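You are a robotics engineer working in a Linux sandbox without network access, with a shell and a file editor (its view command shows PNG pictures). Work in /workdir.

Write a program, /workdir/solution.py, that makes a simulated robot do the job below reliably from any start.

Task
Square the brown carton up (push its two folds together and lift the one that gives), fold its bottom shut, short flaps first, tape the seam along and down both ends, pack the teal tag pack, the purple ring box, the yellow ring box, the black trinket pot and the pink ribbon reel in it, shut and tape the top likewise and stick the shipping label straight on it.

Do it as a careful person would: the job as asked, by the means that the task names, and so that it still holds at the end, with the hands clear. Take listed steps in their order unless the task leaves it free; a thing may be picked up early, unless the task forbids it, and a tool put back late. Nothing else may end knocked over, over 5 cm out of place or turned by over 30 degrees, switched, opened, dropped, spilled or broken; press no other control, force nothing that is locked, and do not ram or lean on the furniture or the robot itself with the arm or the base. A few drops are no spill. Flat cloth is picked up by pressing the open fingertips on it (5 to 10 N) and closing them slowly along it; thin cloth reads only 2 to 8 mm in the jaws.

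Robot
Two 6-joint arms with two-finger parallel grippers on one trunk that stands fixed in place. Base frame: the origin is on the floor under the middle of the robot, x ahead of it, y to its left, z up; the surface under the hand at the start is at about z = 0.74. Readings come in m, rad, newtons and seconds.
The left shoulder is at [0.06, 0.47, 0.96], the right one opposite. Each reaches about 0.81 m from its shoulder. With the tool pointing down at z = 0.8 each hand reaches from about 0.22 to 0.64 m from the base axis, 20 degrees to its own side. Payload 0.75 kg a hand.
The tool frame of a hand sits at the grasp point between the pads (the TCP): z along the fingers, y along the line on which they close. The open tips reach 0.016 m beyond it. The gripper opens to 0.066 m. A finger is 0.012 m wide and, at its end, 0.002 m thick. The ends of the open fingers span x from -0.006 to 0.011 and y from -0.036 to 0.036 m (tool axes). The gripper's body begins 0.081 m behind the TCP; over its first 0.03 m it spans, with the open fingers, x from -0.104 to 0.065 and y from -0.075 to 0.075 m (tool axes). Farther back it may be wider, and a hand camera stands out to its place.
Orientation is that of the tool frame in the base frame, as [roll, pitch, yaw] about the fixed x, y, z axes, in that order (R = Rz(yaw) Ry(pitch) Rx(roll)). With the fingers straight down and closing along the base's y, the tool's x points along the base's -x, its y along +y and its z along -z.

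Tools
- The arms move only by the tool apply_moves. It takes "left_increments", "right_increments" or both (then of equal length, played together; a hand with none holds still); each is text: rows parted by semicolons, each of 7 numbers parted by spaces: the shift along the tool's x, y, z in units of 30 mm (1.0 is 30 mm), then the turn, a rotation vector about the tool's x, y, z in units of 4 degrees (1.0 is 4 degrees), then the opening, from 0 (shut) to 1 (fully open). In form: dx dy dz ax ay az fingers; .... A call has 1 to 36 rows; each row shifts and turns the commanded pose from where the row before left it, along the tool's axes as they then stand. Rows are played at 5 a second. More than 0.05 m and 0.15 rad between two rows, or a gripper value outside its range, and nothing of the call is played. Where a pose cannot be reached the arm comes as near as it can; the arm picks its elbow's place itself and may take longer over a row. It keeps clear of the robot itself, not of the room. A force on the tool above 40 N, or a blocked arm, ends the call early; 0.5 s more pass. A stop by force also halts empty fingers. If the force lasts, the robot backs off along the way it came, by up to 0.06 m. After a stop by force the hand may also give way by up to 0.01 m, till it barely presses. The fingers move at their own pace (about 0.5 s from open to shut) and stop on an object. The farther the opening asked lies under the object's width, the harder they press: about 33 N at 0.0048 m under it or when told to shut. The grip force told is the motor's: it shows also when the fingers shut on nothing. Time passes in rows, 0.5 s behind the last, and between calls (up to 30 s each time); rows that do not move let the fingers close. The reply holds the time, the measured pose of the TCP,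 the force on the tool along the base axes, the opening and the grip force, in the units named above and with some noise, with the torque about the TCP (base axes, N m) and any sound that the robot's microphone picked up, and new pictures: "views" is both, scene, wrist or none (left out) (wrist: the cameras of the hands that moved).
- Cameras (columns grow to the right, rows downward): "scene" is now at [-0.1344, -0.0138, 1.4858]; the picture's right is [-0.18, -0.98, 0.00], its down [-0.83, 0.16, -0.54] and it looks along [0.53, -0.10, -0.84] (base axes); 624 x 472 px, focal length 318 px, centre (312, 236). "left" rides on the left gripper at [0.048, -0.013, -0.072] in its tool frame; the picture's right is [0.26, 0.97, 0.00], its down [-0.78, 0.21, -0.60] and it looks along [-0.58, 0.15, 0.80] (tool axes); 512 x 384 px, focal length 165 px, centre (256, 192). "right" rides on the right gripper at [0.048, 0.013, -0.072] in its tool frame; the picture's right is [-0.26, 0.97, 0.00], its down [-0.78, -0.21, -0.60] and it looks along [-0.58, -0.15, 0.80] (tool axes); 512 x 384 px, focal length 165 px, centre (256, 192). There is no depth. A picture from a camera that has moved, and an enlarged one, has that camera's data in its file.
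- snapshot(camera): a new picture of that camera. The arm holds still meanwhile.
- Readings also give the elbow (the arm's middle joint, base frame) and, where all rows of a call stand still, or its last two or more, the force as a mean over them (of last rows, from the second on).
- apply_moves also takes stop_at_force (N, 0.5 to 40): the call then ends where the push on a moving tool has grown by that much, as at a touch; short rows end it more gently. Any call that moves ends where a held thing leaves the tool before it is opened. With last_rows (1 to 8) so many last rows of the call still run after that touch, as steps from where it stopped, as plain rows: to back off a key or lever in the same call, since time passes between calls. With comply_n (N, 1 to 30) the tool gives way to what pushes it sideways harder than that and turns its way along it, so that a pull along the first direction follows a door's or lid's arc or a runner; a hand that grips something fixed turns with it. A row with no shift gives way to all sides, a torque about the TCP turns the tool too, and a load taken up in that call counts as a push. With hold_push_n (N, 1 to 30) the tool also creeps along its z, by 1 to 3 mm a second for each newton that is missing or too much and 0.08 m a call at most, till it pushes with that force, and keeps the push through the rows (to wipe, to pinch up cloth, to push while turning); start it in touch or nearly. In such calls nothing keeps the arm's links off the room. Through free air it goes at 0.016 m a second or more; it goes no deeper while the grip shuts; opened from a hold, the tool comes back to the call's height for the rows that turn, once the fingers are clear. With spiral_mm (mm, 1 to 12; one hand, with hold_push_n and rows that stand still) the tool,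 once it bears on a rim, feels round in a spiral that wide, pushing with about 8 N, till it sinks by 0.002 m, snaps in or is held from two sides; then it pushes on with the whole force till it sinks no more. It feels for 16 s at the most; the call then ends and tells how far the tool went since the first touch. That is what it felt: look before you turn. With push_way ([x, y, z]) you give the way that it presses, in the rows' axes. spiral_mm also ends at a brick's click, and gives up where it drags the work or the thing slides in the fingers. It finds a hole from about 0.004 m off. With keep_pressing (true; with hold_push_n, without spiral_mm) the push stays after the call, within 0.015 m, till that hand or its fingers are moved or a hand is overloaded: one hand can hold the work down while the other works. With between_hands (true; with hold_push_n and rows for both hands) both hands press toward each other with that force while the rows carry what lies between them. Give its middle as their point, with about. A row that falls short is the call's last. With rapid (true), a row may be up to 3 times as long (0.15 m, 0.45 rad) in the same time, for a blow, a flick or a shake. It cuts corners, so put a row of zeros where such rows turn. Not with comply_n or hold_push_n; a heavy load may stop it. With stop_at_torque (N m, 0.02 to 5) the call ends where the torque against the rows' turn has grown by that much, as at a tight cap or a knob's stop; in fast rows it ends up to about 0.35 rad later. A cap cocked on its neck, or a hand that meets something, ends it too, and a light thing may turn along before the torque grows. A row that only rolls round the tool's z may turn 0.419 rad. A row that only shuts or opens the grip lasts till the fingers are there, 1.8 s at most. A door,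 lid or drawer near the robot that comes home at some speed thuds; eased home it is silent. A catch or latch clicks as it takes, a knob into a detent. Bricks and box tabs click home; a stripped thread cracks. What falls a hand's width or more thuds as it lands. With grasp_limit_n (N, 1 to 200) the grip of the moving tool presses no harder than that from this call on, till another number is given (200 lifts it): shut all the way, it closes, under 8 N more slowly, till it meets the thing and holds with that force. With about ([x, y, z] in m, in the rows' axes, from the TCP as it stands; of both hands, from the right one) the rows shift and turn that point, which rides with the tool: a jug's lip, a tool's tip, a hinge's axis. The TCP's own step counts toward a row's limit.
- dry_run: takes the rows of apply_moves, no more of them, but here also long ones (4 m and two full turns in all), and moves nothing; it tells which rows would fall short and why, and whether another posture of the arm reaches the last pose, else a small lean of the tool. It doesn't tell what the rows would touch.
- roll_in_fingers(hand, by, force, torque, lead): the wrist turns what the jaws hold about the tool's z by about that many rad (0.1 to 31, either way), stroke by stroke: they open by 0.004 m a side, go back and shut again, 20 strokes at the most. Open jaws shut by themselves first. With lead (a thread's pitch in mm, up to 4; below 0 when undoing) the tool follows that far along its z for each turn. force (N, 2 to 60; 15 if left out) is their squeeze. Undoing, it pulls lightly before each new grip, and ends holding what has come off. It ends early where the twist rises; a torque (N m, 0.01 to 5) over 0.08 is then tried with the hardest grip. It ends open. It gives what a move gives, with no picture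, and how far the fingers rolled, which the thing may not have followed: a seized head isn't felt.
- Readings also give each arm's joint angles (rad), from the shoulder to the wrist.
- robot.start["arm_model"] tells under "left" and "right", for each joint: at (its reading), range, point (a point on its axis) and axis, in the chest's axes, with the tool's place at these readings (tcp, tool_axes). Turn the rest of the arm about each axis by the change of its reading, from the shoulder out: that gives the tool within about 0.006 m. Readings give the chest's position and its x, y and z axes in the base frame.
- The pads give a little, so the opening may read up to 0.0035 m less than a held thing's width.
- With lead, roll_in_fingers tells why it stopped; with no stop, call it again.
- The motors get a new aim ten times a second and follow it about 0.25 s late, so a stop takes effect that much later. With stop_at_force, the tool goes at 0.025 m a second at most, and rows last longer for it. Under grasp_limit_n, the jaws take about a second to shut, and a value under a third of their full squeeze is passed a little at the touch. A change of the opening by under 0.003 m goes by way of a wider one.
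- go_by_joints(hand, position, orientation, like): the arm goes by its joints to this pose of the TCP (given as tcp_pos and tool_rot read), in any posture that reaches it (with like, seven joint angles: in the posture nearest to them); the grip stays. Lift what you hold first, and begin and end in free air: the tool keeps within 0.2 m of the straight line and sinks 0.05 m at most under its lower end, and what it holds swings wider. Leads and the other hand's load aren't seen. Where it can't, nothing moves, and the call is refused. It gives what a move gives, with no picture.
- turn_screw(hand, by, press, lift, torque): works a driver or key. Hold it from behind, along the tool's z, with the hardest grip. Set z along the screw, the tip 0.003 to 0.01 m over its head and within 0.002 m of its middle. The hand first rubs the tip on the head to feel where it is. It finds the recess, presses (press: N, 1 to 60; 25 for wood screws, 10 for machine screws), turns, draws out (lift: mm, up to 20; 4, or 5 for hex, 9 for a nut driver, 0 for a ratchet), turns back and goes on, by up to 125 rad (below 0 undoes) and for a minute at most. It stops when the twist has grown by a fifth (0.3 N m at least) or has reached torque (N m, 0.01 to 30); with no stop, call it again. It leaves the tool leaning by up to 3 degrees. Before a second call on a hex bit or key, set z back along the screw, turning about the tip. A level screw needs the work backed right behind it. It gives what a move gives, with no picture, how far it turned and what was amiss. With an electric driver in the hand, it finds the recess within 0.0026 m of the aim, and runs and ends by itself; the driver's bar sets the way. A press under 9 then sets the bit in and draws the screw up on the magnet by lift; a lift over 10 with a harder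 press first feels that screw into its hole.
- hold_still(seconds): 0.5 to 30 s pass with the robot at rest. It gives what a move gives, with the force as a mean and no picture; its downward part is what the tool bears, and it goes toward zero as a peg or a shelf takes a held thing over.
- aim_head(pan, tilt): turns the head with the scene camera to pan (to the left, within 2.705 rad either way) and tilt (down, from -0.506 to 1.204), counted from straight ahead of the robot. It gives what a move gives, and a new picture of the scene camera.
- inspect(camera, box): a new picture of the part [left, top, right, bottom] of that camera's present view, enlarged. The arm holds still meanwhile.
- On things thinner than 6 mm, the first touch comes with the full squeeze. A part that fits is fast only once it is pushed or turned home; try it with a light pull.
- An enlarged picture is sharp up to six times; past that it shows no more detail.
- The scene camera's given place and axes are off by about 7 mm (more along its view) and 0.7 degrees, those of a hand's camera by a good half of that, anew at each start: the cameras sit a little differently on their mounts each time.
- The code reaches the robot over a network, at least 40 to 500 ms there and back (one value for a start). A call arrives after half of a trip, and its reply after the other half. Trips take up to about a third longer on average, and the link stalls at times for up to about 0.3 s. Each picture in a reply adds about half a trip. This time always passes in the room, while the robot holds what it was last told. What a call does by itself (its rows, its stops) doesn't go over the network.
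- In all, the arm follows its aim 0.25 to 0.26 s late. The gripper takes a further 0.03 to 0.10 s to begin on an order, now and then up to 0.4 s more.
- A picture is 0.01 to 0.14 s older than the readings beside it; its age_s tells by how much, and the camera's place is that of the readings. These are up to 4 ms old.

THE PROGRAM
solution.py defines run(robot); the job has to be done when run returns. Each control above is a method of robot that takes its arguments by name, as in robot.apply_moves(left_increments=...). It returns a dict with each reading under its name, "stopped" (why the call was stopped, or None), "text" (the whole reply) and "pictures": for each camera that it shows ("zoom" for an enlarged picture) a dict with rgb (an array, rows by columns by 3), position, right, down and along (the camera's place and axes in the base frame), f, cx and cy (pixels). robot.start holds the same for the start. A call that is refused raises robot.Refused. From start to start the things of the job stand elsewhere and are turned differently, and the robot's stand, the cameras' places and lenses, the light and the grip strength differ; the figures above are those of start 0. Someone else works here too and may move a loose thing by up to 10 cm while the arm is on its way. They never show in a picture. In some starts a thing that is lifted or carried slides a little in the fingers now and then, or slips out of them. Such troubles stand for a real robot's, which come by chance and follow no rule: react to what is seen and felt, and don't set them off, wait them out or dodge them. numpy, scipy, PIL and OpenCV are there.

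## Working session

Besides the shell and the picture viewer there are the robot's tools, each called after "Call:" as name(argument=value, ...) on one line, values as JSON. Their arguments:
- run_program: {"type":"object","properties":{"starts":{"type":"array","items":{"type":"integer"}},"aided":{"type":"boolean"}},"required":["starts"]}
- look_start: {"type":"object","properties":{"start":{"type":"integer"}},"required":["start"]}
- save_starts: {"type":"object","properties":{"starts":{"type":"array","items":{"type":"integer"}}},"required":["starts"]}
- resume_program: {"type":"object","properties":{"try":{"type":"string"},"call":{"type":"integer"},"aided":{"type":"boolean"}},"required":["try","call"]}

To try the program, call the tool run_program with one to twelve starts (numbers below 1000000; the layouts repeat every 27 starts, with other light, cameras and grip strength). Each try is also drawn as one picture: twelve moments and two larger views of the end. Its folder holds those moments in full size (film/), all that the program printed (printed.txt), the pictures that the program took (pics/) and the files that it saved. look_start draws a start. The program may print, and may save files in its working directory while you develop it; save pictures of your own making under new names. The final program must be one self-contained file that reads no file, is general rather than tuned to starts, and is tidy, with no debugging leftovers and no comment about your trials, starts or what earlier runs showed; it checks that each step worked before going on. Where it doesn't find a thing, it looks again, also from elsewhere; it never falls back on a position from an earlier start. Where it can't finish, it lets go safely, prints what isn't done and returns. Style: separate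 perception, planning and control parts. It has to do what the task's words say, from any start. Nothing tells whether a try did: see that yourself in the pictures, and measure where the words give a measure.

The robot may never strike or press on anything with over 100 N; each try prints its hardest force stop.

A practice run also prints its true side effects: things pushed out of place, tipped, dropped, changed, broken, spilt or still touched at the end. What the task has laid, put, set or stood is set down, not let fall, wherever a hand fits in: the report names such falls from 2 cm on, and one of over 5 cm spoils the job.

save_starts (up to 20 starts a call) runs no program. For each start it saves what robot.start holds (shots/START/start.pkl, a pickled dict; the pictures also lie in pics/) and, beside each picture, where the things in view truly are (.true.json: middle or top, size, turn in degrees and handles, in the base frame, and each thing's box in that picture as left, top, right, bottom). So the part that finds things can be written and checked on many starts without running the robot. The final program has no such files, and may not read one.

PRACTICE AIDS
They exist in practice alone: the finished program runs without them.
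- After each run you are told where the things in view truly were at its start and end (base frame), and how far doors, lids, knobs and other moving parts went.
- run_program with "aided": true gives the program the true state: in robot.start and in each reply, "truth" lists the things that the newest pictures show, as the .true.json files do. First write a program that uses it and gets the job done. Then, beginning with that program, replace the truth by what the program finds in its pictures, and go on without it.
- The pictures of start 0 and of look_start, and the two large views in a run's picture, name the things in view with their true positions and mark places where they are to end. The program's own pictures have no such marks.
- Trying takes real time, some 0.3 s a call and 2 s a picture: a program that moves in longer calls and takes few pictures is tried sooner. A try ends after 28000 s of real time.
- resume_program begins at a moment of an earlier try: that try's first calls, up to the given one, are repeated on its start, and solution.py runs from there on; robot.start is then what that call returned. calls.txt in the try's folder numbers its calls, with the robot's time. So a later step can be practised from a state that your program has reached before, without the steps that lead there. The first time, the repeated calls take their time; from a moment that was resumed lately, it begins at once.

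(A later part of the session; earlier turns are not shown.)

```bash
cd /workdir && cat src/e_things.py src/p_job.py src/y_common.py src/z_dev.py geo.py lib.py
```

```text
# ======================================================================================
# Perception: the things of the job
# ======================================================================================

CARD, FLAP = 0.0034, 0.075
HALF_LENGTH, HALF_WIDTH = 0.11, 0.075
HALF_HEIGHTS = (0.0455, 0.042)  # of the long and the short walls
ON_FLAPS, ON_BOTTOM = 0.1205, 0.049  # height of the walls' middle over the table


def level(x, y, yaw, z=TABLE):
    return Pose((x, y, z), turn(Z, yaw))


def tube_figure(shear, upper, lower, out):
    """The carton about the middle of its walls: left, near, right and far wall, each with two flaps."""
    slant = HALF_WIDTH * heading(shear)
    corners = [slant + HALF_LENGTH * X, slant - HALF_LENGTH * X, -slant - HALF_LENGTH * X, -slant + HALF_LENGTH * X]
    figure = Figure()
    for k, corner in enumerate(corners):
        side, half = corners[(k + 1) % 4] - corner, HALF_HEIGHTS[k % 2]
        along = unit(side)
        outward = vec(along[1], -along[0], 0)
        figure += Figure.panel(corner + out * outward + half * Z, -2 * half * Z, side, sides=3)
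        for up, angle in ((Z, upper[k]), (-Z, lower)):
            way, face = (up * math.cos(angle) - outward * math.sin(angle), outward * math.cos(angle) + up * math.sin(angle))
            figure += Figure.panel(corner + 0.003 * along + half * up + out * face, side - 0.006 * along, FLAP * way, sides=3)
    return figure


def lying_frame(sheet, shear):
    """The walls' frame of the carton that lies on its front wall, which has the frame `sheet`."""
    return sheet @ Pose((HALF_WIDTH * math.cos(shear), 0, CARD + HALF_WIDTH * math.sin(shear)), np.column_stack([-X, -Z, -Y]))


def lying_figure(values):
    x, y, yaw, shear, bend = values
    return tube_figure(shear, (0, 0, 0, bend), 0, CARD).placed(lying_frame(level(x, y, yaw), shear))


def standing_figure(values, height):
    x, y, yaw, shear, *flaps = values
    return tube_figure(shear, flaps, math.pi / 2 * (height == ON_BOTTOM), CARD / 2).placed(level(x, y, yaw, TABLE + height))


def robot_pixels(picture):
    """Where the picture is dark and grey, as the arms are."""
    rgb = cv2.GaussianBlur(picture.rgb.astype(np.float32), (0, 0), 1.0)
    grey = ((rgb[..., 0] < 1.2 * rgb[..., 2] + 4) & (rgb.max(2) < 110)).astype(np.uint8)
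    return cv2.dilate(cv2.morphologyEx(grey, cv2.MORPH_OPEN, np.ones((7, 7))), np.ones((7, 7))) > 0


COLOURS = {'teal': (37, 172, 162), 'purple': (168, 129, 222), 'yellow': (230, 197, 60), 'red': (196, 48, 57),
           'white': (235, 228, 224), 'grey': (153, 138, 122), 'table': (190, 150, 110)}


class Good:
    """A thing to be packed: its size, and the colours of its top's middle and rim."""

    def __init__(self, name, length, width, height, is_round, middle, rim):
        self.name, self.length, self.width, self.height, self.is_round = name, length, width, height, is_round
        self.middle, self.rim = middle, rim
        self.top = Figure.ring(height * Z, width / 2) if is_round else Figure.oblong(width, length, height)
        if middle != rim:
            self.top += Figure.oblong(width - 0.008, length - 0.008, height)


GOODS_ = [Good('teal tag pack', 0.075, 0.045, 0.024, False, 'teal', 'teal'),
         Good('purple ring box', 0.051, 0.051, 0.04, False, 'grey', 'purple'),
         Good('yellow ring box', 0.051, 0.051, 0.04, False, 'grey', 'yellow'),
         Good('black trinket pot', 0.049, 0.049, 0.046, True, 'red', 'red'),
         Good('pink ribbon reel', 0.052, 0.052, 0.026, True, 'white', 'white')]
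BOARD = Figure.oblong(0.2, 0.25, 0.008)
LABEL_LENGTH, LABEL_WIDTH, FEEDER = 0.114, 0.076, 0.075
LABEL = Figure.oblong(LABEL_LENGTH, LABEL_WIDTH, 0)

# The tape gun's frame has its origin amid the roller, x from the handle to the roll, z along the roller.
HUB, GUN_HEIGHT = vec(-0.106, 0.059, 0), 0.029
GUN = (Figure.drum(HUB, 0.054, 0.024) + Figure.ring(HUB + 0.024 * Z, 0.037) + Figure.drum(0 * Z, 0.0118, 0.0245)
       + Figure.block(vec(-0.2945, 0.0225, -0.016), vec(-0.172, 0.0435, 0.016)))


def likeness(rgb, colour):
    """How much (0 to 1) white-balanced pixels have the named colour, in light or in some shade."""
    ratios = np.log(rgb + 20) - np.log(np.array(COLOURS[colour]) + 20)
    light = ratios.mean(-1)
    cast = np.linalg.norm(ratios - light[..., None], axis=-1)
    plain = colour in ('white', 'grey')
    return np.exp(-(cast / (0.12 if plain else 0.3)) ** 2 - (light / (0.3 if plain else 0.7)) ** 2).astype(np.float32)


def band_mean(values, inner, outer):
    """The mean over a ring about each cell."""
    distance = np.hypot(*np.mgrid[-int(outer):int(outer) + 1, -int(outer):int(outer) + 1])
    band = ((distance >= inner) & (distance <= outer)).astype(np.float32)
    return cv2.filter2D(values, -1, band / band.sum())


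def patches(picture, gains, centre, reach, middle, rim, radius, count=3):
    """Places on the level of `centre` with one colour in the middle, another out to `radius` and none beyond."""
    step = 0.003
    points = grid(Pose(centre), (-reach, reach), (-reach, reach), step)
    rgb = picture.sample(points) * gains
    inside, around = likeness(rgb, middle) * picture.shows(points), likeness(rgb, rim)
    size = radius / step
    score = (band_mean(inside, 0, 0.65 * size) * band_mean(around, 0.8 * size, 1.1 * size)
             * (1 - band_mean(around, 2 * size, 2.4 * size)) ** 3)
    peaks = np.argwhere((score == ndimage.maximum_filter(score, 9)) & (score > 0.02))
    return sorted(((score[i, j], points[i, j]) for i, j in peaks), key=lambda patch: -patch[0])[:count]


def fit_rigid(edges, figure, guess, reach, swing):
    """The best match of a figure that stands level near the guess."""
    match = Match(edges, lambda values: figure.placed(level(*values, guess.p[2])),
                  (*guess.p[:2], bearing(guess.R[:, 0])), (reach + 0.01, reach + 0.01, swing + 0.001))
    match.solve(match.places(reach, swing, 2))
    match.frame = level(*match.values, guess.p[2])
    return match


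# ======================================================================================
# The job
# ======================================================================================

MIRROR = {'right': vec(1, 1, 1, 1, 1, 1), 'left': vec(-1, 1, 1, -1, 1, -1)}
PARKED = vec(-0.25, -0.70, 2.25, 0, 1.5, -0.25)
SURVEY = [vec(0.70, 0.30, 1.55, 0.0, 1.05, 0.15), vec(0.90, 0.35, 1.60, -0.83, 1.40, -0.05),
          vec(1.28, 0.08, 1.95, -0.80, 1.35, 0.72), vec(1.33, -0.10, 2.10, -0.90, 1.12, 2.30),
          vec(0.55, -0.22, 2.36, -0.80, 0.45, 0.90), vec(-0.07, -0.62, 2.44, 0.78, 1.10, -0.30)]


def park(driver, hands=HANDS):
    driver.glide({hand: PARKED * MIRROR[hand] for hand in hands})


def calibrate(driver, eyes):
    eyes.aim_head(-0.12, 0.88)
    shots = []
    for posture in SURVEY:
        driver.glide({hand: posture * MIRROR[hand] for hand in HANDS})
        driver.call('hold_still', seconds=0.5)
        shots += [eyes.raw(hand) for hand in HANDS]
    park(driver)
    for point, radius in (((0.7, -0.1, 0.87), 0.17), ((0.47, 0.17, 0.77), 0.17), ((0.45, -0.3, 0.76), 0.22)):
        shots.append(eyes.raw('scene', eyes.box_around(vec(*point), radius)))
    eyes.calibration, doubt = Calibration.fit(shots)
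    for hand, arm in driver.arms.items():
        arm.offsets = eyes.calibration.offsets(hand)
        arm.anchor(0.0, arm.posture + arm.offsets)
    return shots


def held(th, side, splay, r=0.042, oblique=20, along=0.0, flip=1, c=0.165):
    """tool pose, in the standing tube's frame, pinching a long flap"""
    t, s, o = rad(th), rad(splay), rad(oblique)
    e = vec(0, side * math.sin(s), math.cos(s))
    crease = vec(side * 0.075 * math.cos(t) + along, side * (0.075 * math.sin(t) + 0.0017), c)
    return Pose(crease + r * e, tool_axes(-e * math.cos(o) + X * math.sin(o), flip * np.cross(e, X)))
def lying(C, th):
    """standing-type frame of the tube that lies with its front wall in frame C"""
    u, v = C.R[:, 0], C.R[:, 1]; t = rad(th)
    return Pose(C.at(0.075 * math.cos(t), 0.12, 0.0034 + 0.075 * math.sin(t)), np.column_stack([-u, -Z, -v]))
def raised(C, th, tilt, yaw, centre):
    """the lying tube tilted up about its far edge, yawed, with the middle of its walls over centre"""
    S = lying(C, th).turned(C.R[:, 0], -rad(tilt), C.at(0, 0.12, 0)).turned(Z, rad(yaw))
    return S.shifted((centre - S.at(0, 0, 0.12)) * vec(1, 1, 0))
def truebox():
    """standing frame (origin on the table, x along the seam, away from the robot) from the truth"""
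    t = LAST['brown carton inside']; yaw = wrap(rad(t['yaw']), math.pi)
    return Pose(vec(*t['top'][:2], TABLE), turn(Z, yaw))
def shortpose(S, hand, out, up, crease=0.165, tau=22):
    """shut finger tips `out` beyond the crease of this hand's end wall and `up` above it"""
    e = 1 if hand == 'right' else -1
    return S @ tip(vec(e * (0.111 + out), 0, crease + up), vec(0, e * math.sin(rad(tau)), -math.cos(rad(tau))), -e * X, x=0.001)
def shortarc(S, hand, a, r=0.055, **k):
    k.setdefault('tau', np.interp(a, (70, 135), (23, 15))); a = rad(a); t = 0.005
    return shortpose(S, hand, -r * math.sin(a) + t * math.cos(a), r * math.cos(a) + t * math.sin(a), **k)
def post(hand, P): return max(ARMS[hand].postures(P), key=lambda q: q[4])
def brace(S, depth, gap=0.0, crease=0.165, tau=57):
    """right hand with its tips `depth` below the crease and `gap` from the inside of the left wall"""
    return tip(S.at(0, 0.0735 - gap, crease - depth), *axes(tau, 90, -90, S.R[:, 0]), x=-0.006)
def longarc(S, hand, a, x=0.0, r=0.058, crease=0.165):
    e = 1 if hand == 'left' else -1; tau = np.interp(a, (55, 90), (70, 52)); a = rad(a); t = 0.004
    return tip(S.at(x, e * (0.0755 - r * math.sin(a) + t * math.cos(a)), crease + r * math.cos(a) + t * math.sin(a)), *axes(tau, -90 * e, -90, S.R[:, 0]), x=0.004)
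def straddle(S, x, up, crease=0.165):
    return lowtip(S.at(x, 0, crease + 0.005 + up), axes(45, -45, -90, S.R[:, 0]), 0.066)
def gunpose(S, x, z, g):
    ex = S.R @ vec(math.cos(rad(g)), 0, math.sin(rad(g))); ez = -S.R[:, 1]
    return Pose(S.at(x, 0, z), np.column_stack([ex, np.cross(ez, ex), ez]))
GRIP = Pose((-0.183, 0.035, -0.007), tool_axes(vec(math.cos(rad(58)), 0, -math.sin(rad(58))), Y))
def wedge(S, a, s=0.02, crease=0.165, tau=10, y=-0.035, wide=0.0):
    """right hand's pose and opening with the short flaps at angle a lying against the backs of its fingers"""
    a = rad(a)
    P = tip(S.at(0, y, crease + 0.075 * math.cos(a)), *axes(tau, 90, 90, S.R[:, 0]))
    return P.shifted(s * P.R[:, 2]), min(0.066, 2 * (0.11 - 0.075 * math.sin(a) - 0.002 - 0.38 * s) + wide)
def pin(S, x, up, crease=0.165):
    return lowtip(S.at(x, 0.045, crease + 0.004 + up), axes(58, -90, -90, S.R[:, 0]), 0.066)
class Taper:
    def __init__(s, d, S, hold, c=0.165): s.d, s.S, s.hold, s.c = d, S, hold, c; s.ex = S.R[:, 0]
    def say(s, tag):
        d, S = s.d, s.S; g = truegun(d.right.pose @ s.hold); m = S.local((d.right.pose @ s.hold).p) - s.c * Z
        print(tag, m.round(3), g and (S.local(g.p) - s.c * Z).round(3), 'F', d.right.force.round(), round(d.right.width * 1000, 1), *[LAST['brown carton inside'][k] for k in ('top', 'yaw')], *[t for n, t in TRUTH.items() if 'tape' in n and 'gun' not in n], *[l[:80] for l in d.reading['text'].split('\n') if 'sound' in l or 'hear' in l])
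    def G(s, x, z, g): return gunpose(s.S, x, s.c + z, g) @ s.hold.inv()
    def step(s, x, z, g, fx=0, fz=0, speed=0.03, **k):
        s.d.move({'right': s.G(x, z, g)}, speed=speed, push={'right': (5 + fz) * Z + fx * s.ex}, **k); s.say('%.3f %.3f %d (%d %d)' % (x, z, g, fx, fz))
def upbox(eyes):
    eyes.look('scene'); yaw = None; cs = []
    for n, off in (('brown carton', (-0.003, 0.0767)), ('brown carton back wall', (0.003, -0.0767)), ('brown carton left wall', (-0.1118, 0)), ('brown carton right wall', (0.1118, 0))):
        t = T(n)
        if t:
            if yaw is None: yaw = wrap(rad((T('brown carton') or T('brown carton inside') or {'yaw': 0})['yaw']), math.pi / 2)
            cs.append(vec(*t['centre'][:2], TABLE) - turn(Z, yaw) @ vec(*off, 0))
    print('upbox', np.round(cs, 3).tolist(), round(deg(yaw)))
    return Pose(np.mean(cs, 0), turn(Z, yaw))
def outarc(S, hand, a, r=0.055, crease=0.091):
    a = rad(a); t = 0.005
    return shortpose(S, hand, r * math.sin(a) - t * math.cos(a), r * math.cos(a) + t * math.sin(a), crease=crease, tau=24)
GOODS = {'teal tag pack': (0.024, 0.045, 0.0, 0.027, 0), 'purple ring box': (0.04, 0.051, -0.058, 0.038, 9), 'yellow ring box': (0.04, 0.051, -0.054, -0.041, 6),
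         'black trinket pot': (0.046, 0.049, 0.058, 0.038, 9), 'pink ribbon reel': (0.026, 0.052, 0.042, -0.042, 4)}
def nip(F, h, lean):
    """tool over a good standing in frame F (closing along x), leaning toward its y, with the big camera on the upper side"""
    return F @ tip(vec(0, 0, h - 0.016), *axes(abs(lean), 90 * np.sign(lean), -90), x=0.001)
# ---- development helpers (not part of the final program) ----
import pickle, base64, time
np.set_printoptions(precision=4, suppress=True, linewidth=200)
TRUTH = {}; LAST = {}
def T(name): return TRUTH.get(name)
def angs():
    return ' '.join('%s=%d' % (''.join(w[0] for w in t['name'].split()[2:]), round(t['now'])) for t in TRUTH.values() if 'now' in t and (abs(t['now']) >= 1 or 'wall' in t['name']))
def show(d, tag, hands=HANDS):
    c = T('brown carton inside')
    print('[%s] #%d' % (tag, d.robot.n), ' | '.join('%s %s e%s F%s w%.1f' % (h[0], d.arms[h].pose.p.round(3), ((d.arms[h].pose.p - d.arms[h].aim.p) * 1000).round(0), d.arms[h].force.round(0), d.arms[h].width * 1000) for h in hands),
          angs(), (c['top'], c['yaw']) if c else '', (d.reading.get('stopped') or '')[:50], *[l[:80] for l in d.reading['text'].split('\n') if 'sound' in l or 'hear' in l])
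LOG = []
class Counting:
    def __init__(self, robot, n=0):
        self._r = robot; self.n = n; self.start = robot.start; self.Refused = robot.Refused
        self.note(robot.start)
    def note(self, r):
        if r.get('truth') is not None:
            TRUTH.clear(); TRUTH.update({t['name']: t for t in r['truth']}); LAST.update(TRUTH)
    def __getattr__(self, name):
        f = getattr(self._r, name)
        def g(**k):
            self.n += 1
            r = f(**k); self.note(r)
            return r
        return g
def plain(x):
    if isinstance(x, Pose): return ('Pose', x.p, x.R)
    if isinstance(x, dict): return {k: plain(v) for k, v in x.items()}
    if isinstance(x, list): return [plain(v) for v in x]
    return x
def unplain(x):
    if isinstance(x, tuple) and len(x) == 3 and isinstance(x[0], str) and x[0] == 'Pose': return Pose(x[1], x[2])
    if isinstance(x, dict): return {k: unplain(v) for k, v in x.items()}
    if isinstance(x, list): return [unplain(v) for v in x]
    return x
def checkpoint(d, eyes, tag, **extra):
    h = eyes.head
    st = dict(n=d.robot.n, arms={k: {f: getattr(a, f) for f in ('offsets', 'lead', 'push', 'strain', 'opening', 'posture', 'command')} for k, a in d.arms.items()},
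              cal=eyes.calibration.values, head=(h.rgb.shape[:2] + (0,), h.pose.p, h.pose.R, h.f, h.centre),
              reading={k: v for k, v in d.reading.items() if k != 'pictures'}, extra=extra)
    pickle.dump(plain(st), open('ck_%s.pkl' % tag, 'wb'))
    print('CHECKPOINT', tag, 'call', d.robot.n, 't', d.reading['time'])
def begin(robot):
    if RESUME is None:
        d = Driver(Counting(robot)); eyes = Eyes(d); d.shots = calibrate(d, eyes); checkpoint(d, eyes, 'cal')
        return d, eyes, {}
    st = unplain(pickle.loads(base64.b64decode(RESUME)))
    c = Counting(robot, st['n']); c.start = st['reading']; c.note(st['reading'])
    d = Driver(c); eyes = Eyes(d)
    for k, a in st['arms'].items(): vars(d.arms[k]).update(a)
    eyes.calibration = Calibration(st['cal']); s, p, R, f, ce = st['head']; eyes.head = Picture(np.zeros(s), Pose(p, R), f, ce)
    return d, eyes, st['extra']
def keep(pic, name):
    pickle.dump((pic.rgb, pic.pose.p, pic.pose.R, pic.f, pic.centre), open('%s.pic' % name, 'wb'))
    cv2.imwrite('%s.png' % name, pic.rgb[..., ::-1]); return pic
def loadpic(path):
    rgb, p, R, f, c = pickle.load(open(path, 'rb')); return Picture(rgb, Pose(p, R), f, c)
def truegun(guess):
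    """true gun frame (origin roller centre) from truth"""
    t = T('red tape gun')
    if t is None: return None
    c = np.array(t['centre']); h = np.array(t['handles'][0])
    def res(w):
        R = Rotation.from_rotvec(w).as_matrix() @ guess.R
        return [*((R @ vec(-0.093, -0.018, 0) - (h - c)) / 0.0005), (deg(math.acos(np.clip(R[2, 2], -1, 1))) - t['tilt']) / 0.3,
                deg(wrap(bearing(R[:, 0]) - rad(t['yaw']))) * math.hypot(R[0, 0], R[1, 0]) / 0.3, *(w * 2)]
    s = optimize.least_squares(res, np.zeros(3) + 1e-3)
    R = Rotation.from_rotvec(s.x).as_matrix() @ guess.R
    if s.cost > 10: print('  (truegun cost %.1f)' % s.cost)
    return Pose(c - R @ vec(-0.142, 0.051, 0), R)
def gs(G):
    return 'roller %s x %s axis %s' % (G.p, G.R[:, 0].round(3), G.R[:, 2].round(3))
def chk(hand, poses, q=None):
    A = ARMS[hand]; out = []
    for P in poses:
        q = A.solve(P, q)
        out.append(None if q is None else (np.degrees(q).round(0), round(A.margin(q), 2)))
    return out
def trueflat():
    if T('brown carton'):
        t = T('brown carton'); u = heading(rad(t['yaw'])); return Pose(vec(*t['centre'][:2], TABLE), np.column_stack([u, np.cross(Z, u), Z]))
    t = LAST['brown carton inside']; u = heading(rad(t['yaw'])); v = np.cross(Z, u)
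    return Pose(vec(*t['top'][:2], TABLE) + 0.04 * v, np.column_stack([u, v, Z]))
def tip(point, fingers, closing, x=0.0025, y=0):
    R = tool_axes(fingers, closing); return Pose(point - R @ vec(x, y, 0.016), R)
def lean(hand, point, tau):
    """finger direction leaning tau degrees away from the shoulder"""
    r = unit((point - ARMS[hand].shoulder) * vec(1, 1, 0))
    return r * math.sin(rad(tau)) - Z * math.cos(rad(tau)), np.cross(Z, r)
def dry(d, paths):
    texts = {}
    for h, poses in paths.items():
        last = d.arms[h].command; rows = []
        for P in poses:
            s = last.inv() @ P; last = P
            rows.append(' '.join('%.4f' % v for v in [*(s.p / 0.03), *(rotvec(s.R) / rad(4)), d.arms[h].opening / FULL_OPENING]))
        texts[h + '_increments'] = '; '.join(rows)
    return d.robot.dry_run(**texts)
def axes(tau, psi, roll, base=X):
    """fingers lean tau toward heading psi from base; roll 0 = closing in the vertical plane (y forward-up)"""
    w = turn(Z, rad(psi)) @ base; f = w * math.sin(rad(tau)) - Z * math.cos(rad(tau))
    return f, turn(f, rad(roll)) @ (w * math.cos(rad(tau)) + Z * math.sin(rad(tau)))
def lowtip(point, fc, opening=0):
    R = tool_axes(*fc); g = opening / 2
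    cs = np.array([[x, y, .016] for x in (-.006, .008) for y in (-g - .002, g + .002)]); z = (cs @ R.T)[:, 2]
    return Pose(point - R @ cs[z < z.min() + 0.001].mean(0), R)
def A(n):
    if n == 'wall':
        return next((a for a in (A('left wall'), A('right wall'), A('back wall') and 180 - A('back wall')) if a is not None), None)
    return (T('brown carton ' + n) or {}).get('now')
def overlay(m, name=None):
    im = cv2.resize(m.picture.rgb, None, fx=1.5, fy=1.5, interpolation=cv2.INTER_CUBIC)
    un = cv2.resize((~m.edges.known[0]).astype(np.uint8), im.shape[1::-1]) > 0; im[un] = im[un] * vec(.7, .7, 1) + vec(0, 0, 0)
    pts, tg, w = m.view(m.values); px = m.picture.pixels(pts) * 1.5
    for p, k in zip(px, w):
        if k > 0 and abs(p).max() < 5000: cv2.circle(im, (int(p[0]), int(p[1])), 1, (0, 255, 0), -1)
    cv2.putText(im, '%.2f %.0f' % (m.quality, m.score), (5, im.shape[0] - 8), 0, 0.8, (255, 255, 255), 2)
    if name: cv2.imwrite(name, im[..., ::-1])
    return im
"""offline clearance model"""
from lib import *
def boxpts(x,y,z,n=4): return np.array([[a,b,c] for a in np.linspace(*x,n) for b in np.linspace(*y,n) for c in np.linspace(*z,n)])
def handpts(opening):
    g=opening/2; P=[]; N=[]
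    for s in (-1,1):
        for t in np.linspace(0,1,8):
            z=0.016-0.068*t
            for x in (-0.006-0.023*t,0.008+0.021*t):
                for y in (0,0.002+min(0.024,0.026*t)): P.append([x,s*(g+y),z]); N.append('finger')
        for p in boxpts((-0.029,0.029),(s*g,s*(g+0.026)),(-0.075,-0.052),2): P.append(p); N.append('finger')
    for n,b in (('rail',((-.025,.025),(-.076,.076),(-.10,-.075))),('d405',((-.12,-.07),(-.021,.021),(-.135,-.093))),('arm405',((-.07,-.02),(-.012,.012),(-.125,-.10))),('cube',((.04,.062),(-.022,.022),(-.097,-.072))),('motor',((-.04,.025),(-.025,.025),(-.135,-.10))),('wrist',((-.035,.035),(-.035,.035),(-.235,-.135)))):
        for p in boxpts(*b): P.append(p); N.append(n)
    return np.array(P),np.array(N)
def world(hand,pose,opening):
    P,N=handpts(opening); W=pose.at(P); q=ARMS[hand].solve(pose)
    if q is not None:
        el,wr,_=ARMS[hand].links(q); F=np.array([el+(wr-el)*t+o for t in np.linspace(0.3,1,8) for o in np.r_[np.eye(3),-np.eye(3)]*0.03])
        W=np.r_[W,F]; N=np.r_[N,['fore']*len(F)]
    return W,N
def boxdist(W,F,half):
    e=np.abs(F.local(W))-half; return np.linalg.norm(np.maximum(e,0),axis=1)+np.minimum(e.max(1),0)
PLATE=(Pose([-0.3,0,0.4]),vec(0.478,1,0.433))
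def report(hand,pose,opening=0.0,boxes={},tag='',skip=()):
    W,N=world(hand,pose,opening); q=ARMS[hand].solve(pose); out=[]
    for n,(F,h) in dict(plate=PLATE,table=(Pose([0.6,0,0.64]),vec(0.38,1,0.1)),**boxes).items():
        dd=boxdist(W,F,h); m=~np.isin(N,skip) if n!='plate' else np.ones(len(N),bool)
        if n=='table': m=N!='finger'
        k=np.where(m)[0][dd[m].argmin()]
        if dd[k]<0.04: out.append('%s/%s %d'%(n,N[k],dd[k]*1000))
    print(tag,hand[0],None if q is None else (np.degrees(q).round(0).astype(int).tolist(),round(float(ARMS[hand].margin(q)),2)),*out,sep=' | ')
def between(Pl,ol,Pr,orr):
    A,Na=world('left',Pl,ol); B,Nb=world('right',Pr,orr); D=np.linalg.norm(A[:,None]-B[None],axis=2); i,j=np.unravel_index(D.argmin(),D.shape); return round(D.min()*1000),str(Na[i]),str(Nb[j])
def tube(C,th,T=0.0034):
    """panels of the lying carton at wall angle th (deg): name -> (frame, half sizes), walls and flaps together"""
    t=rad(th); e=vec(math.cos(t),0,math.sin(t)); n=vec(-math.sin(t),0,math.cos(t)); A=vec(-.11,0,T); B=vec(.11,0,T); Rw=np.column_stack([e,Y,n])
    return {'left':(C@Pose(A+.075*e+T/2*n,Rw),vec(.075,.12,T/2)),'right':(C@Pose(B+.075*e-T/2*n,Rw),vec(.075,.12,T/2)),'back':(C@Pose(A+.15*e+.11*X+T/2*Z),vec(.11,.12,T/2))}
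def clear(hand,pose,opening,boxes,skip=()):
    W,N=world(hand,pose,opening); m=~np.isin(N,skip); out={}
    for n,(F,h) in boxes.items():
        dd=boxdist(W[m],F,h); out[n]=(round(dd.min()*1000),str(N[m][dd.argmin()]))
    return out
def tube2(C,th,fl=0,T=0.0034):
    """like tube, with the left bottom flap bent outward by fl deg"""
    b=tube(C,th); F,h=b['left']; H=F@Pose([0,-.045,0],turn(X,-rad(fl)))
    b['left']=(F@Pose([0,.0375,0]),vec(.075,.0825,T/2)); b['flap']=(H@Pose([0,-.0375,0]),vec(.075,.0375,T/2)); return b
def score(hand,P,opening,boxes={},need=0.008):
    q=ARMS[hand].solve(P)
    if q is None: return -9,'reach',None
    W,N=world(hand,P,opening); s={'joint':ARMS[hand].margin(q)/0.15*need,'q4':(abs(q[4])-0.2)/0.15*need,'plate':boxdist(W,*PLATE).min(),'table':W[N!='finger',2].min()-0.74}
    for n,(F,h,*x) in boxes.items(): s[n]=boxdist(W,F,h).min()+(x[0] if x else 0)
    k=min(s,key=s.get); return s[k],k,q
def axes(tau,psi,roll,base=X):
    """fingers lean tau toward heading psi; roll 0 = closing in the vertical plane (y forward-up)"""
    w=turn(Z,rad(psi))@base; f=w*math.sin(rad(tau))-Z*math.cos(rad(tau)); return f,turn(f,rad(roll))@(w*math.cos(rad(tau))+Z*math.sin(rad(tau)))
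import glob as _g
for _f in sorted(_g.glob('/workdir/src/*.py')): exec(compile(open(_f).read(),_f,'exec'))
```

```bash
cd /workdir && for f in e22 e23 e26 e27 e28 e33 e35 e36 e34; do echo "#### $f"; cat exp/$f.py; done
```

```text
#### e22
def run(robot):
    d,eyes,st=begin(robot)
    C=trueflat(); G=Pose([0.445,-0.06,TABLE],np.column_stack([-Y,X,Z]))
    d.left.opening=d.right.opening=0
    def both(F,h): return {'left':lowtip(F.at(-0.06,0,h),axes(28,-60,-90)),'right':lowtip(F.at(0.11,0,h+0.004),axes(15,60,0))}
    up=both(C,0.2); lo=both(C,0.05)
    d.glide({h:[up[h],lo[h]] for h in HANDS}); d.go(both(C,0.02),speed=0.08)
    P={h:-9*Z for h in HANDS}
    d.move(both(C,0.008),speed=0.05); d.move(both(C,0.008),push=P); show(d,'press')
    d.move(both(G,0.008),push=P,speed=0.05,rest=1); show(d,'dragged')
    d.go(both(G,0.06)); show(d,'up')
    C=trueflat(); u,v=C.R[:,0],C.R[:,1]
    checkpoint(d,eyes,'drag',C=C)
    U=0.015; f,c=axes(45,12,0,v)
    def L(uu,vv,h): return lowtip(C.at(uu,vv,h),axes(42,-72,-90,v),0.04)
    def R(uu,vv,h): return tip(C.at(uu,vv,h),f,c,y=-0.033)
    def where(): return C.local(d.right.pose.at(0.0025,-0.033,0.016))
    d.left.opening=0.04; d.right.opening=0.066
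    print(chk('left',[L(0,0.015,0.01)]),chk('right',[R(U,-0.13,0.01)]))
    d.glide({'left':[L(-0.03,0.015,0.12),L(-0.01,0.015,0.05)],'right':[R(0.1,-0.135,0.12),R(U,-0.135,0.06)]})
    d.go({'right':R(U,-0.135,0.02),'left':L(-0.01,0.015,0.025)},speed=0.08)
    h=0.006
    d.go({'right':R(U,-0.135,h)},speed=0.04); print(where())
    d.move({'left':L(-0.01,0.015,0.009)},speed=0.05); d.move({'left':L(-0.01,0.015,0.009)},push={'left':-14*Z}); show(d,'pin',['left'])
    d.move({'right':R(U,-0.116,h)},speed=0.04); show(d,'in',['right']); print(where())
    def arc(th,r=0.07): return R(U,-0.045-r*math.cos(rad(th)),h+r*math.sin(rad(th)))
    def step(tag,P,**k):
        d.move({'right':P},speed=0.05,**k); print(tag,A('left bottom flap'),where(),d.right.force,(T('brown carton') or {}).get('centre'))
    step('up',[arc(10),arc(20),arc(30),arc(40)])
    step('down',[arc(25),arc(8)])
    step('deep',arc(8,0.06))
    step('up',[arc(25,0.06),arc(45,0.06),arc(60,0.06)])
    step('down',[arc(45,0.06),arc(25,0.065),arc(10,0.1)])
    d.go({'right':R(0.1,-0.14,0.1),'left':L(-0.03,0.015,0.1)}); show(d,'free')
    checkpoint(d,eyes,'bent',C=trueflat())
#### e23
def run(robot):
    d,eyes,st=begin(robot)
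    C=trueflat(); u,v=C.R[:,0],C.R[:,1]
    def L(uu,vv,h): return lowtip(C.at(uu,vv,h),axes(40,-30,-90,v))
    def R(uu,h,tau=32,vv=-0.04): return tip(C.at(uu,vv,h),*axes(tau,90,0,v),y=-0.033)
    def where(): return C.local(d.right.pose.at(0.0025,-0.033,0.016))
    d.left.opening=0; d.right.opening=0.066
    print(chk('left',[L(-0.04,-0.11,0.004)]),chk('right',[R(0.27,0.003),R(0.11,0.14,55)]))
    d.glide({'left':[L(-0.04,-0.135,0.12),L(-0.04,-0.135,0.05)],'right':[R(0.27,0.12),R(0.272,0.05)]})
    d.go({'left':L(-0.04,-0.135,0.015),'right':R(0.272,0.015)},speed=0.06)
    d.go({'left':L(-0.04,-0.128,0.007),'right':R(0.272,0.003)},speed=0.04); print(where())
    d.move({'left':[L(-0.04,-0.11,0.007),L(-0.04,-0.11,0.003)]},speed=0.04); d.move({'left':L(-0.04,-0.11,0.003)},push={'left':-16*Z}); show(d,'pin',['left'])
    d.move({'right':R(0.255,0.003)},speed=0.04); show(d,'in',['right']); print(where())
    checkpoint(d,eyes,'inC',C=C)
    def arc(t,r=0.145): return R(0.11+r*math.cos(rad(t)),0.003+r*math.sin(rad(t)),min(55,32+t/2))
    def step(tag,P,**k):
        d.move({'right':P},speed=0.05,**k); print(tag,A('left wall'),A('left bottom flap'),A('front bottom flap'),where(),d.right.force,[(T('brown carton') or {}).get(k) for k in ('centre','yaw','tilt')])
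    for t in (5,10,20,30): step(t,arc(t))
    step('back',[arc(20),arc(10),arc(3)])
    step('deep',arc(3,0.135))
    for t in (20,35,50): step(t,arc(t,0.135))
    eyes.zoom(C.at(0.05,-0.05,0.05),0.22); show(d,'look')
    checkpoint(d,eyes,'up',C=C)
    step('back',[arc(35,0.135),arc(20,0.135),arc(8,0.135)])
#### e26
def run(robot):
    d,eyes,st=begin(robot)
    C=trueflat(); u,v=C.R[:,0],C.R[:,1]
    def L(uu,vv,h): return lowtip(C.at(uu,vv,h),axes(40,-30,-90,v))
    def R(uu,h,tau=32,vv=-0.04): return tip(C.at(uu,vv,h),*axes(tau,90,0,v),y=-0.033)
    def arc(t,r=0.145): return R(0.11+r*math.cos(rad(t)),0.003+r*math.sin(rad(t)),min(55,32+t/2))
    d.move({'right':[arc(35,0.135),arc(20,0.135),arc(8,0.14),R(0.28,0.03,35)]},speed=0.06)
    d.go({'left':[L(-0.04,-0.14,0.015),L(-0.04,-0.14,0.06)],'right':R(0.28,0.08,10)})
    C=trueflat(); u,v=C.R[:,0],C.R[:,1]; t0=A('wall'); print(t0)
    def S(uu,h): return lowtip(C.at(uu,0,h),axes(35,-90,-90,v),0.066)
    def K(t,back=0,below=0.018):
        c=C.at(0.11+0.15*math.cos(rad(t))+0.003+back,0,0.005+0.15*math.sin(rad(t)))
        Rm=tool_axes(*axes(max(0,10-t/6),90,90,v)); return Pose(c-Rm@vec(0.009+0.3*below,0,0.016-below),Rm)
    d.left.opening=0.066
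    d.glide({'left':[S(-0.125,0.12),S(-0.125,0.05)],'right':[K(t0,0.015).shifted(0.05*Z)]})
    d.go({'left':S(-0.122,0.003),'right':K(t0,0.012)},speed=0.05)
    def step(ts,f=0):
        d.move({'left':S(-0.112,0.002),'right':[K(t) for t in ts]},speed=0.06,push={'left':f*u,'right':-f*u}); print(ts,A('wall'))
    step([t0],3); step([t0+5,30,45],5); step([60,75,84],2); step([75,60,45,30],0)
    d.go({'left':[S(-0.125,0.01),S(-0.13,0.15)],'right':[K(30,0.02),K(30,0.02).shifted(0.08*Z)]})
    C=trueflat(); t0=A('wall'); print(t0,C)
    checkpoint(d,eyes,'sq')
    S0=lying(C,t0); r=0.046
    P0=Pose((S0@held(t0,-1,0,r,0)).p+0.002*Z,(S0@held(t0,-1,28,r,0)).R)
    pre=P0.shifted(-0.05*C.R[:,1]+0.004*Z); hi=pre.shifted(0.07*Z)
    def post(P): return max(ARMS['right'].postures(P),key=lambda q:q[4])
    print(np.degrees([post(hi),post(pre),post(P0)]).round())
    d.right.opening=0.05
    d.glide({'right':post(hi),'left':PARKED*MIRROR['left']}); show(d,'hi',['right'])
    d.go({'right':pre}); show(d,'pre',['right'])
    d.go({'right':P0},speed=0.05); show(d,'P0',['right'])
    far=C.at(0,0.12,0)
    def tilted(a): return Pose(P0.turned(C.R[:,0],-rad(a),far).p,P0.R)
    d.move({'right':[(tilted(4),0.03),(tilted(9),0.016),(tilted(14),0.007),(tilted(16),0)]},speed=0.08,rest=2); show(d,'grip',['right'])
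    checkpoint(d,eyes,'pinch',C=C,t0=t0)
    cen=vec(0.41,-0.095,0); c0=S0.at(0,0,.12)
    for tilt,yaw,k in ((30,-20,.2),(45,-45,.4),(60,-65,.6),(75,-80,.8),(90,-90,1)):
        S=raised(C,t0,tilt,yaw,c0+(cen-c0)*k+vec(0,-0.03,0)*math.sin(math.pi*k)).shifted(0.008*Z)
        d.move({'right':S@held(t0,-1,3,r,0)},speed=0.1); show(d,'t%d'%tilt,['right']); print(T('brown carton'))
    S=Pose(vec(*cen[:2],TABLE))
    d.move({'right':S@held(t0,-1,3,r,0)},speed=0.05); show(d,'down',['right']); print(T('brown carton'))
    checkpoint(d,eyes,'stand',C=C,t0=t0)
#### e27
def run(robot):
    d,eyes,st=begin(robot)
    C=trueflat(); t0=A('wall')
    S0=lying(C,t0); r=0.046
    P0=Pose((S0@held(t0,-1,0,r,0)).p+0.002*Z,(S0@held(t0,-1,33,r,0)).R)
    pre=P0.shifted(-0.037*C.R[:,1]+0.004*Z); hi=pre.shifted(0.07*Z)
    def post(P): return max(ARMS['right'].postures(P),key=lambda q:q[4])
    print(np.degrees([post(hi),post(pre),post(P0)]).round())
    d.right.opening=0.05
    d.glide({'right':post(hi),'left':PARKED*MIRROR['left']}); show(d,'hi',['right'])
    d.go({'right':pre}); show(d,'pre',['right'])
    d.go({'right':P0},speed=0.05); show(d,'P0',['right'])
    far=C.at(0,0.12,0)
    def tilted(a): return Pose(P0.turned(C.R[:,0],-rad(a),far).p,P0.R)
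    d.move({'right':[(tilted(4),0.03),(tilted(9),0.016),(tilted(14),0.007),(tilted(16),0)]},speed=0.08,rest=2); show(d,'grip',['right'])
    checkpoint(d,eyes,'pinch',C=C,t0=t0)
    cen=vec(0.41,-0.095,0); c0=S0.at(0,0,.12)
    for tilt,yaw,k in ((30,-20,.2),(45,-45,.4),(60,-65,.6),(75,-80,.8),(90,-90,1)):
        S=raised(C,t0,tilt,yaw,c0+(cen-c0)*k+vec(0,-0.03,0)*math.sin(math.pi*k)).shifted(0.008*Z)
        d.move({'right':S@held(t0,-1,3,r,0)},speed=0.1); show(d,'t%d'%tilt,['right']); print(T('brown carton'))
    S=Pose(vec(*cen[:2],TABLE))
    d.move({'right':S@held(t0,-1,3,r,0)},speed=0.05); show(d,'down',['right']); print(T('brown carton'))
    checkpoint(d,eyes,'stand',C=C,t0=t0)
#### e28
def run(robot):
    d,eyes,st=begin(robot)
    f=T('brown carton')['centre']; b=T('brown carton back wall')['centre']; t0=A('wall')
    S=Pose(vec((f[0]+b[0])/2,(f[1]+b[1])/2,TABLE+0.003)); r=0.046
    def Lp(th,sp): return S@held(th,1,sp,r,18,-0.02)
    def Rp(th,sp): return S@held(th,-1,sp,r,0)
    d.move({'right':Rp(t0,3)}); show(d,'r',['right'])
    P0=Pose(Lp(t0,4).p,Lp(t0,28).R)
    d.left.opening=0.05
    d.glide({'left':[P0.shifted(vec(-0.03,0.1,0.08)),P0.shifted(0.055*Z)]}); show(d,'hi',['left'])
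    d.go({'left':P0.shifted(0.04*Z)}); d.go({'left':P0},speed=0.06); show(d,'P0')
    d.move({'left':[(Pose(Lp(t0,s).p,P0.R),o) for s,o in ((10,0.03),(17,0.015),(23,0.006),(25,0))],'right':[Rp(t0,s) for s in (10,17,23,25)]},rest=2); show(d,'grip')
    checkpoint(d,eyes,'two',S=S,t0=t0)
    for th in (50,70,90,110,130,145,160,170):
        d.move({'left':Lp(th,25),'right':Rp(th,25)},speed=0.05); show(d,'th%d'%th)
    eyes.zoom(S.at(0,0,0.18),0.25)
    checkpoint(d,eyes,'flat',S=S)
    for th in (150,130,110,90):
        d.move({'left':Lp(th,25),'right':Rp(th,25)},speed=0.05); show(d,'th%d'%th)
    checkpoint(d,eyes,'back',S=S)
    d.move({'left':[Lp(90,10),(Lp(90,10),0.04)],'right':[Rp(90,10),(Rp(90,10),0.04)]},rest=2); show(d,'open')
    d.go({'left':Lp(90,10).shifted(vec(0,0.02,0.08)),'right':Rp(90,10).shifted(vec(0,-0.02,0.08))}); show(d,'up')
    checkpoint(d,eyes,'square',S=S)
#### e33
def run(robot):
    d,eyes,st=begin(robot)
    S=st['S']; r=0.046
    def say(tag): print(tag,angs(),d.left.force.round(),d.right.force.round(),[LAST['brown carton inside'][k] for k in ('top','yaw')])
    def Lp(th,sp): return S@held(th,1,sp,r,18,-0.02)
    def Rp(th,sp): return S@held(th,-1,sp,r,0)
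    S=Pose(vec(0.365,-0.10,TABLE+0.004))
    d.move({'left':Lp(90,25),'right':Rp(90,25)},speed=0.06)
    d.move({'left':[Lp(90,a) for a in (40,55,68,70,72)],'right':[Rp(90,a) for a in (40,55,68,85,102)]},rest=12); say('splay')
    d.move({'left':[Lp(90,55),Lp(90,40),(Lp(90,40),0.04)],'right':[Rp(90,78),Rp(90,58),(Rp(90,58),0.04)]},rest=2); say('open')
    d.go({h:P.shifted(-0.06*P.R[:,2]) for h,P in (('left',Lp(90,40)),('right',Rp(90,58)))}); say('up')
    checkpoint(d,eyes,'splayed')
    S=truebox()
    d.left.opening=d.right.opening=0
    d.glide({h:shortpose(S,h,0.035,0.11) for h in HANDS})
    d.go({h:shortpose(S,h,0.035,0.055) for h in HANDS})
    def arc(*angles,**k): d.move({h:[shortarc(S,h,a) for a in angles] for h in HANDS},speed=0.08,**k)
    arc(0,20,40,60,80,100,115,127,rest=15); say(127); arc(105,85,65,45); say('rest')
    d.go({h:shortpose(S,h,-0.01,0.10,tau=30) for h in HANDS})
    checkpoint(d,eyes,'short')
    S=truebox()
    d.left.opening=0.066
    out=longarc(S,'left',-45).shifted(0.03*S.R[:,1])
    d.glide({'left':[out.shifted(vec(0,0.02,0.09)),out],'right':post('right',brace(S,-0.10,0.05,tau=56))})
    d.go({'left':out,'right':brace(S,-0.04,0.03,tau=56)}); show(d,'over')
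    checkpoint(d,eyes,'over',S=S)
    for dep,gap in ((0,0.015),(0.02,0.008),(0.035,0.002)): d.move({'right':brace(S,dep,gap,tau=56)},speed=0.05); say(dep)
    for a in ((-40,-20),(0,),(20,),(40,),(55,),(66,)):
        d.move({'left':[longarc(S,'left',b) for b in a]},speed=0.06); say(a)
    eyes.zoom(S.at(0,0,0.16),0.16)
    checkpoint(d,eyes,'held',S=S)
    d.call('hold_still',seconds=2)
    d.move({'left':[longarc(S,'left',b) for b in (55,40)]},speed=0.06); say('eased')
    d.move({'right':brace(S,0.0,0.04,tau=56)},speed=0.06); say('R out')
    d.go({'right':brace(S,-0.09,0.12,tau=56)}); say('R out')
    eyes.zoom(S.at(0,0,0.16),0.16)
    checkpoint(d,eyes,'first',S=S)
#### e35
def run(robot):
    d,eyes,st=begin(robot)
    def say(tag): print(tag,angs(),d.left.force.round(),d.right.force.round(),round(d.right.width*1000,1),d.reading['right_grasp_force'],[LAST['brown carton inside'][k] for k in ('top','yaw')])
    S=truebox()
    d.left.opening=d.right.opening=0.066
    out=longarc(S,'left',-45).shifted(0.03*S.R[:,1])
    hi=wedge(S,66)[0].shifted(0.05*Z)
    d.glide({'left':[out.shifted(vec(0,0.02,0.09)),out],'right':[hi.shifted(0.05*Z),hi]})
    d.go({'left':out,'right':wedge(S,66)[0].shifted(0.025*Z)}); say('over')
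    checkpoint(d,eyes,'over',S=S)
    d.move({'right':(wedge(S,66)[0],0.066)},speed=0.05); say(66)
    for a in (74,82,90,96): d.move({'right':wedge(S,a,wide=0.003)},speed=0.03,rest=2); say(a)
    eyes.zoom(S.at(0,0,0.16),0.13)
    checkpoint(d,eyes,'wedge',S=S)
    for a in ((-40,-20,0),(20,40),(55,),(70,),(85,)):
        d.move({'left':[longarc(S,'left',b) for b in a]},speed=0.06); say(a)
    d.move({'left':longarc(S,'left',90)},speed=0.06,push={'left':-14*Z}); say('L down')
    eyes.zoom(S.at(0,0,0.16),0.13)
    checkpoint(d,eyes,'first',S=S)
#### e36
def run(robot):
    d,eyes,st=begin(robot)
    def say(tag): print(tag,angs(),d.left.force.round(),d.right.force.round(),round(d.right.width*1000,1),round(d.right.opening*1000,1),'tipz %.4f'%(d.right.pose.at(0,0,0.016)[2]-0.905),[LAST['brown carton inside'][k] for k in ('top','yaw')])
    S=st['S']; F={'right':-8*Z}
    def W(z): return wedge(S,90,0)[0].shifted(z*Z)
    d.move({'right':(W(-0.003),0.060)},speed=0.04); say(0)
    d.move({'right':(W(-0.005),0.060)},speed=0.04,push=F,rest=1); say(0)
    for z,w in ((-0.016,0.053),(-0.027,0.047),(-0.036,0.047)): d.move({'right':(W(z),w)},speed=0.03,rest=1,push=F); say(z)
    eyes.zoom(S.at(0,0,0.16),0.13)
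    checkpoint(d,eyes,'wedge',S=S)
    if A('left bottom flap')<84: return
    for a in ((-40,-20,0),(20,40),(55,),(70,),(85,)):
        d.move({'left':[longarc(S,'left',b) for b in a]},speed=0.06); say(a)
    d.move({'left':longarc(S,'left',90)},speed=0.06,push={'left':-14*Z}); say('L down')
    eyes.zoom(S.at(0,0,0.16),0.13)
    checkpoint(d,eyes,'first',S=S)
#### e34
def run(robot):
    d,eyes,st=begin(robot)
    S=st['S']
    def say(tag): print(tag,angs(),d.left.force.round(),d.right.force.round(),[LAST['brown carton inside'][k] for k in ('top','yaw')])
    def W(z): return wedge(S,90,0)[0].shifted(z*Z)
    d.grip('right',0.02); d.go({'right':W(0.08)}); say('R out')
    S=truebox()
    d.right.opening=0.066
    out=longarc(S,'right',-62).shifted(-0.03*S.R[:,1])
    d.glide({'right':[out.shifted(0.08*Z),out]}); d.go({'right':out}); say('R ready')
    for a in ((-60,-40,-20,0),(20,40),(60,75)):
        d.move({'right':[longarc(S,'right',b) for b in a]},speed=0.07); say(a)
    d.move({'right':longarc(S,'right',90)},speed=0.06,push={'right':-12*Z}); say('R down')
    S=truebox(); checkpoint(d,eyes,'both',S=S)
    d.go({'left':[longarc(S,'left',70),longarc(S,'left',45),longarc(S,'left',35).shifted(0.03*Z),straddle(S,-0.075,0.06)]}); say('L up')
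    d.move({'left':straddle(S,-0.075,0.0)},speed=0.06); say('L on')
    d.move({'left':straddle(S,-0.075,0.0)},push={'left':-22*Z}); say('L press')
    d.go({'right':longarc(S,'right',90).shifted(vec(0,-0.05,0.06))}); say('R off')
    eyes.zoom(S.at(0,0,0.16),0.16)
    park(d,['right'])
    eyes.zoom(vec(0.53,-0.42,0.76),0.2); eyes.look('scene')
    checkpoint(d,eyes,'shut',S=truebox())
    print(T('red tape gun'))
    G=truegun(Pose([.677,-.467,.769])); print(gs(G)); P=G@GRIP
    M=ARMS['right']; q=min(M.postures(P),key=lambda q:abs(q[3])); print(np.degrees(q))
    def stiff(p):
        w=optimize.least_squares(lambda a:M.tool(np.r_[a,q[3:]]).p-p,q[:3]).x; return np.r_[w,q[3:]]
    d.glide({'right':[stiff(P.p+vec(-0.02,0,0.12)),stiff(P.p+vec(-0.01,0,0.04))]}); show(d,'pre',['right']); print(np.degrees(d.right.joints))
    d.glide({'right':q},speed=0.06); show(d,'at',['right']); print(np.degrees(d.right.joints))
    d.grip('right',0); show(d,'grip',['right'])
    hold=d.right.pose.inv()@truegun(G); print(GRIP.inv(),hold)
    d.glide({'right':[stiff(P.p+0.05*Z),stiff(P.p+0.15*Z)]},speed=0.08); show(d,'lift',['right'])
    hold=d.right.pose.inv()@truegun(d.right.pose@hold); print(hold)
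    checkpoint(d,eyes,'gun',S=truebox(),G=G,hold=hold)
```

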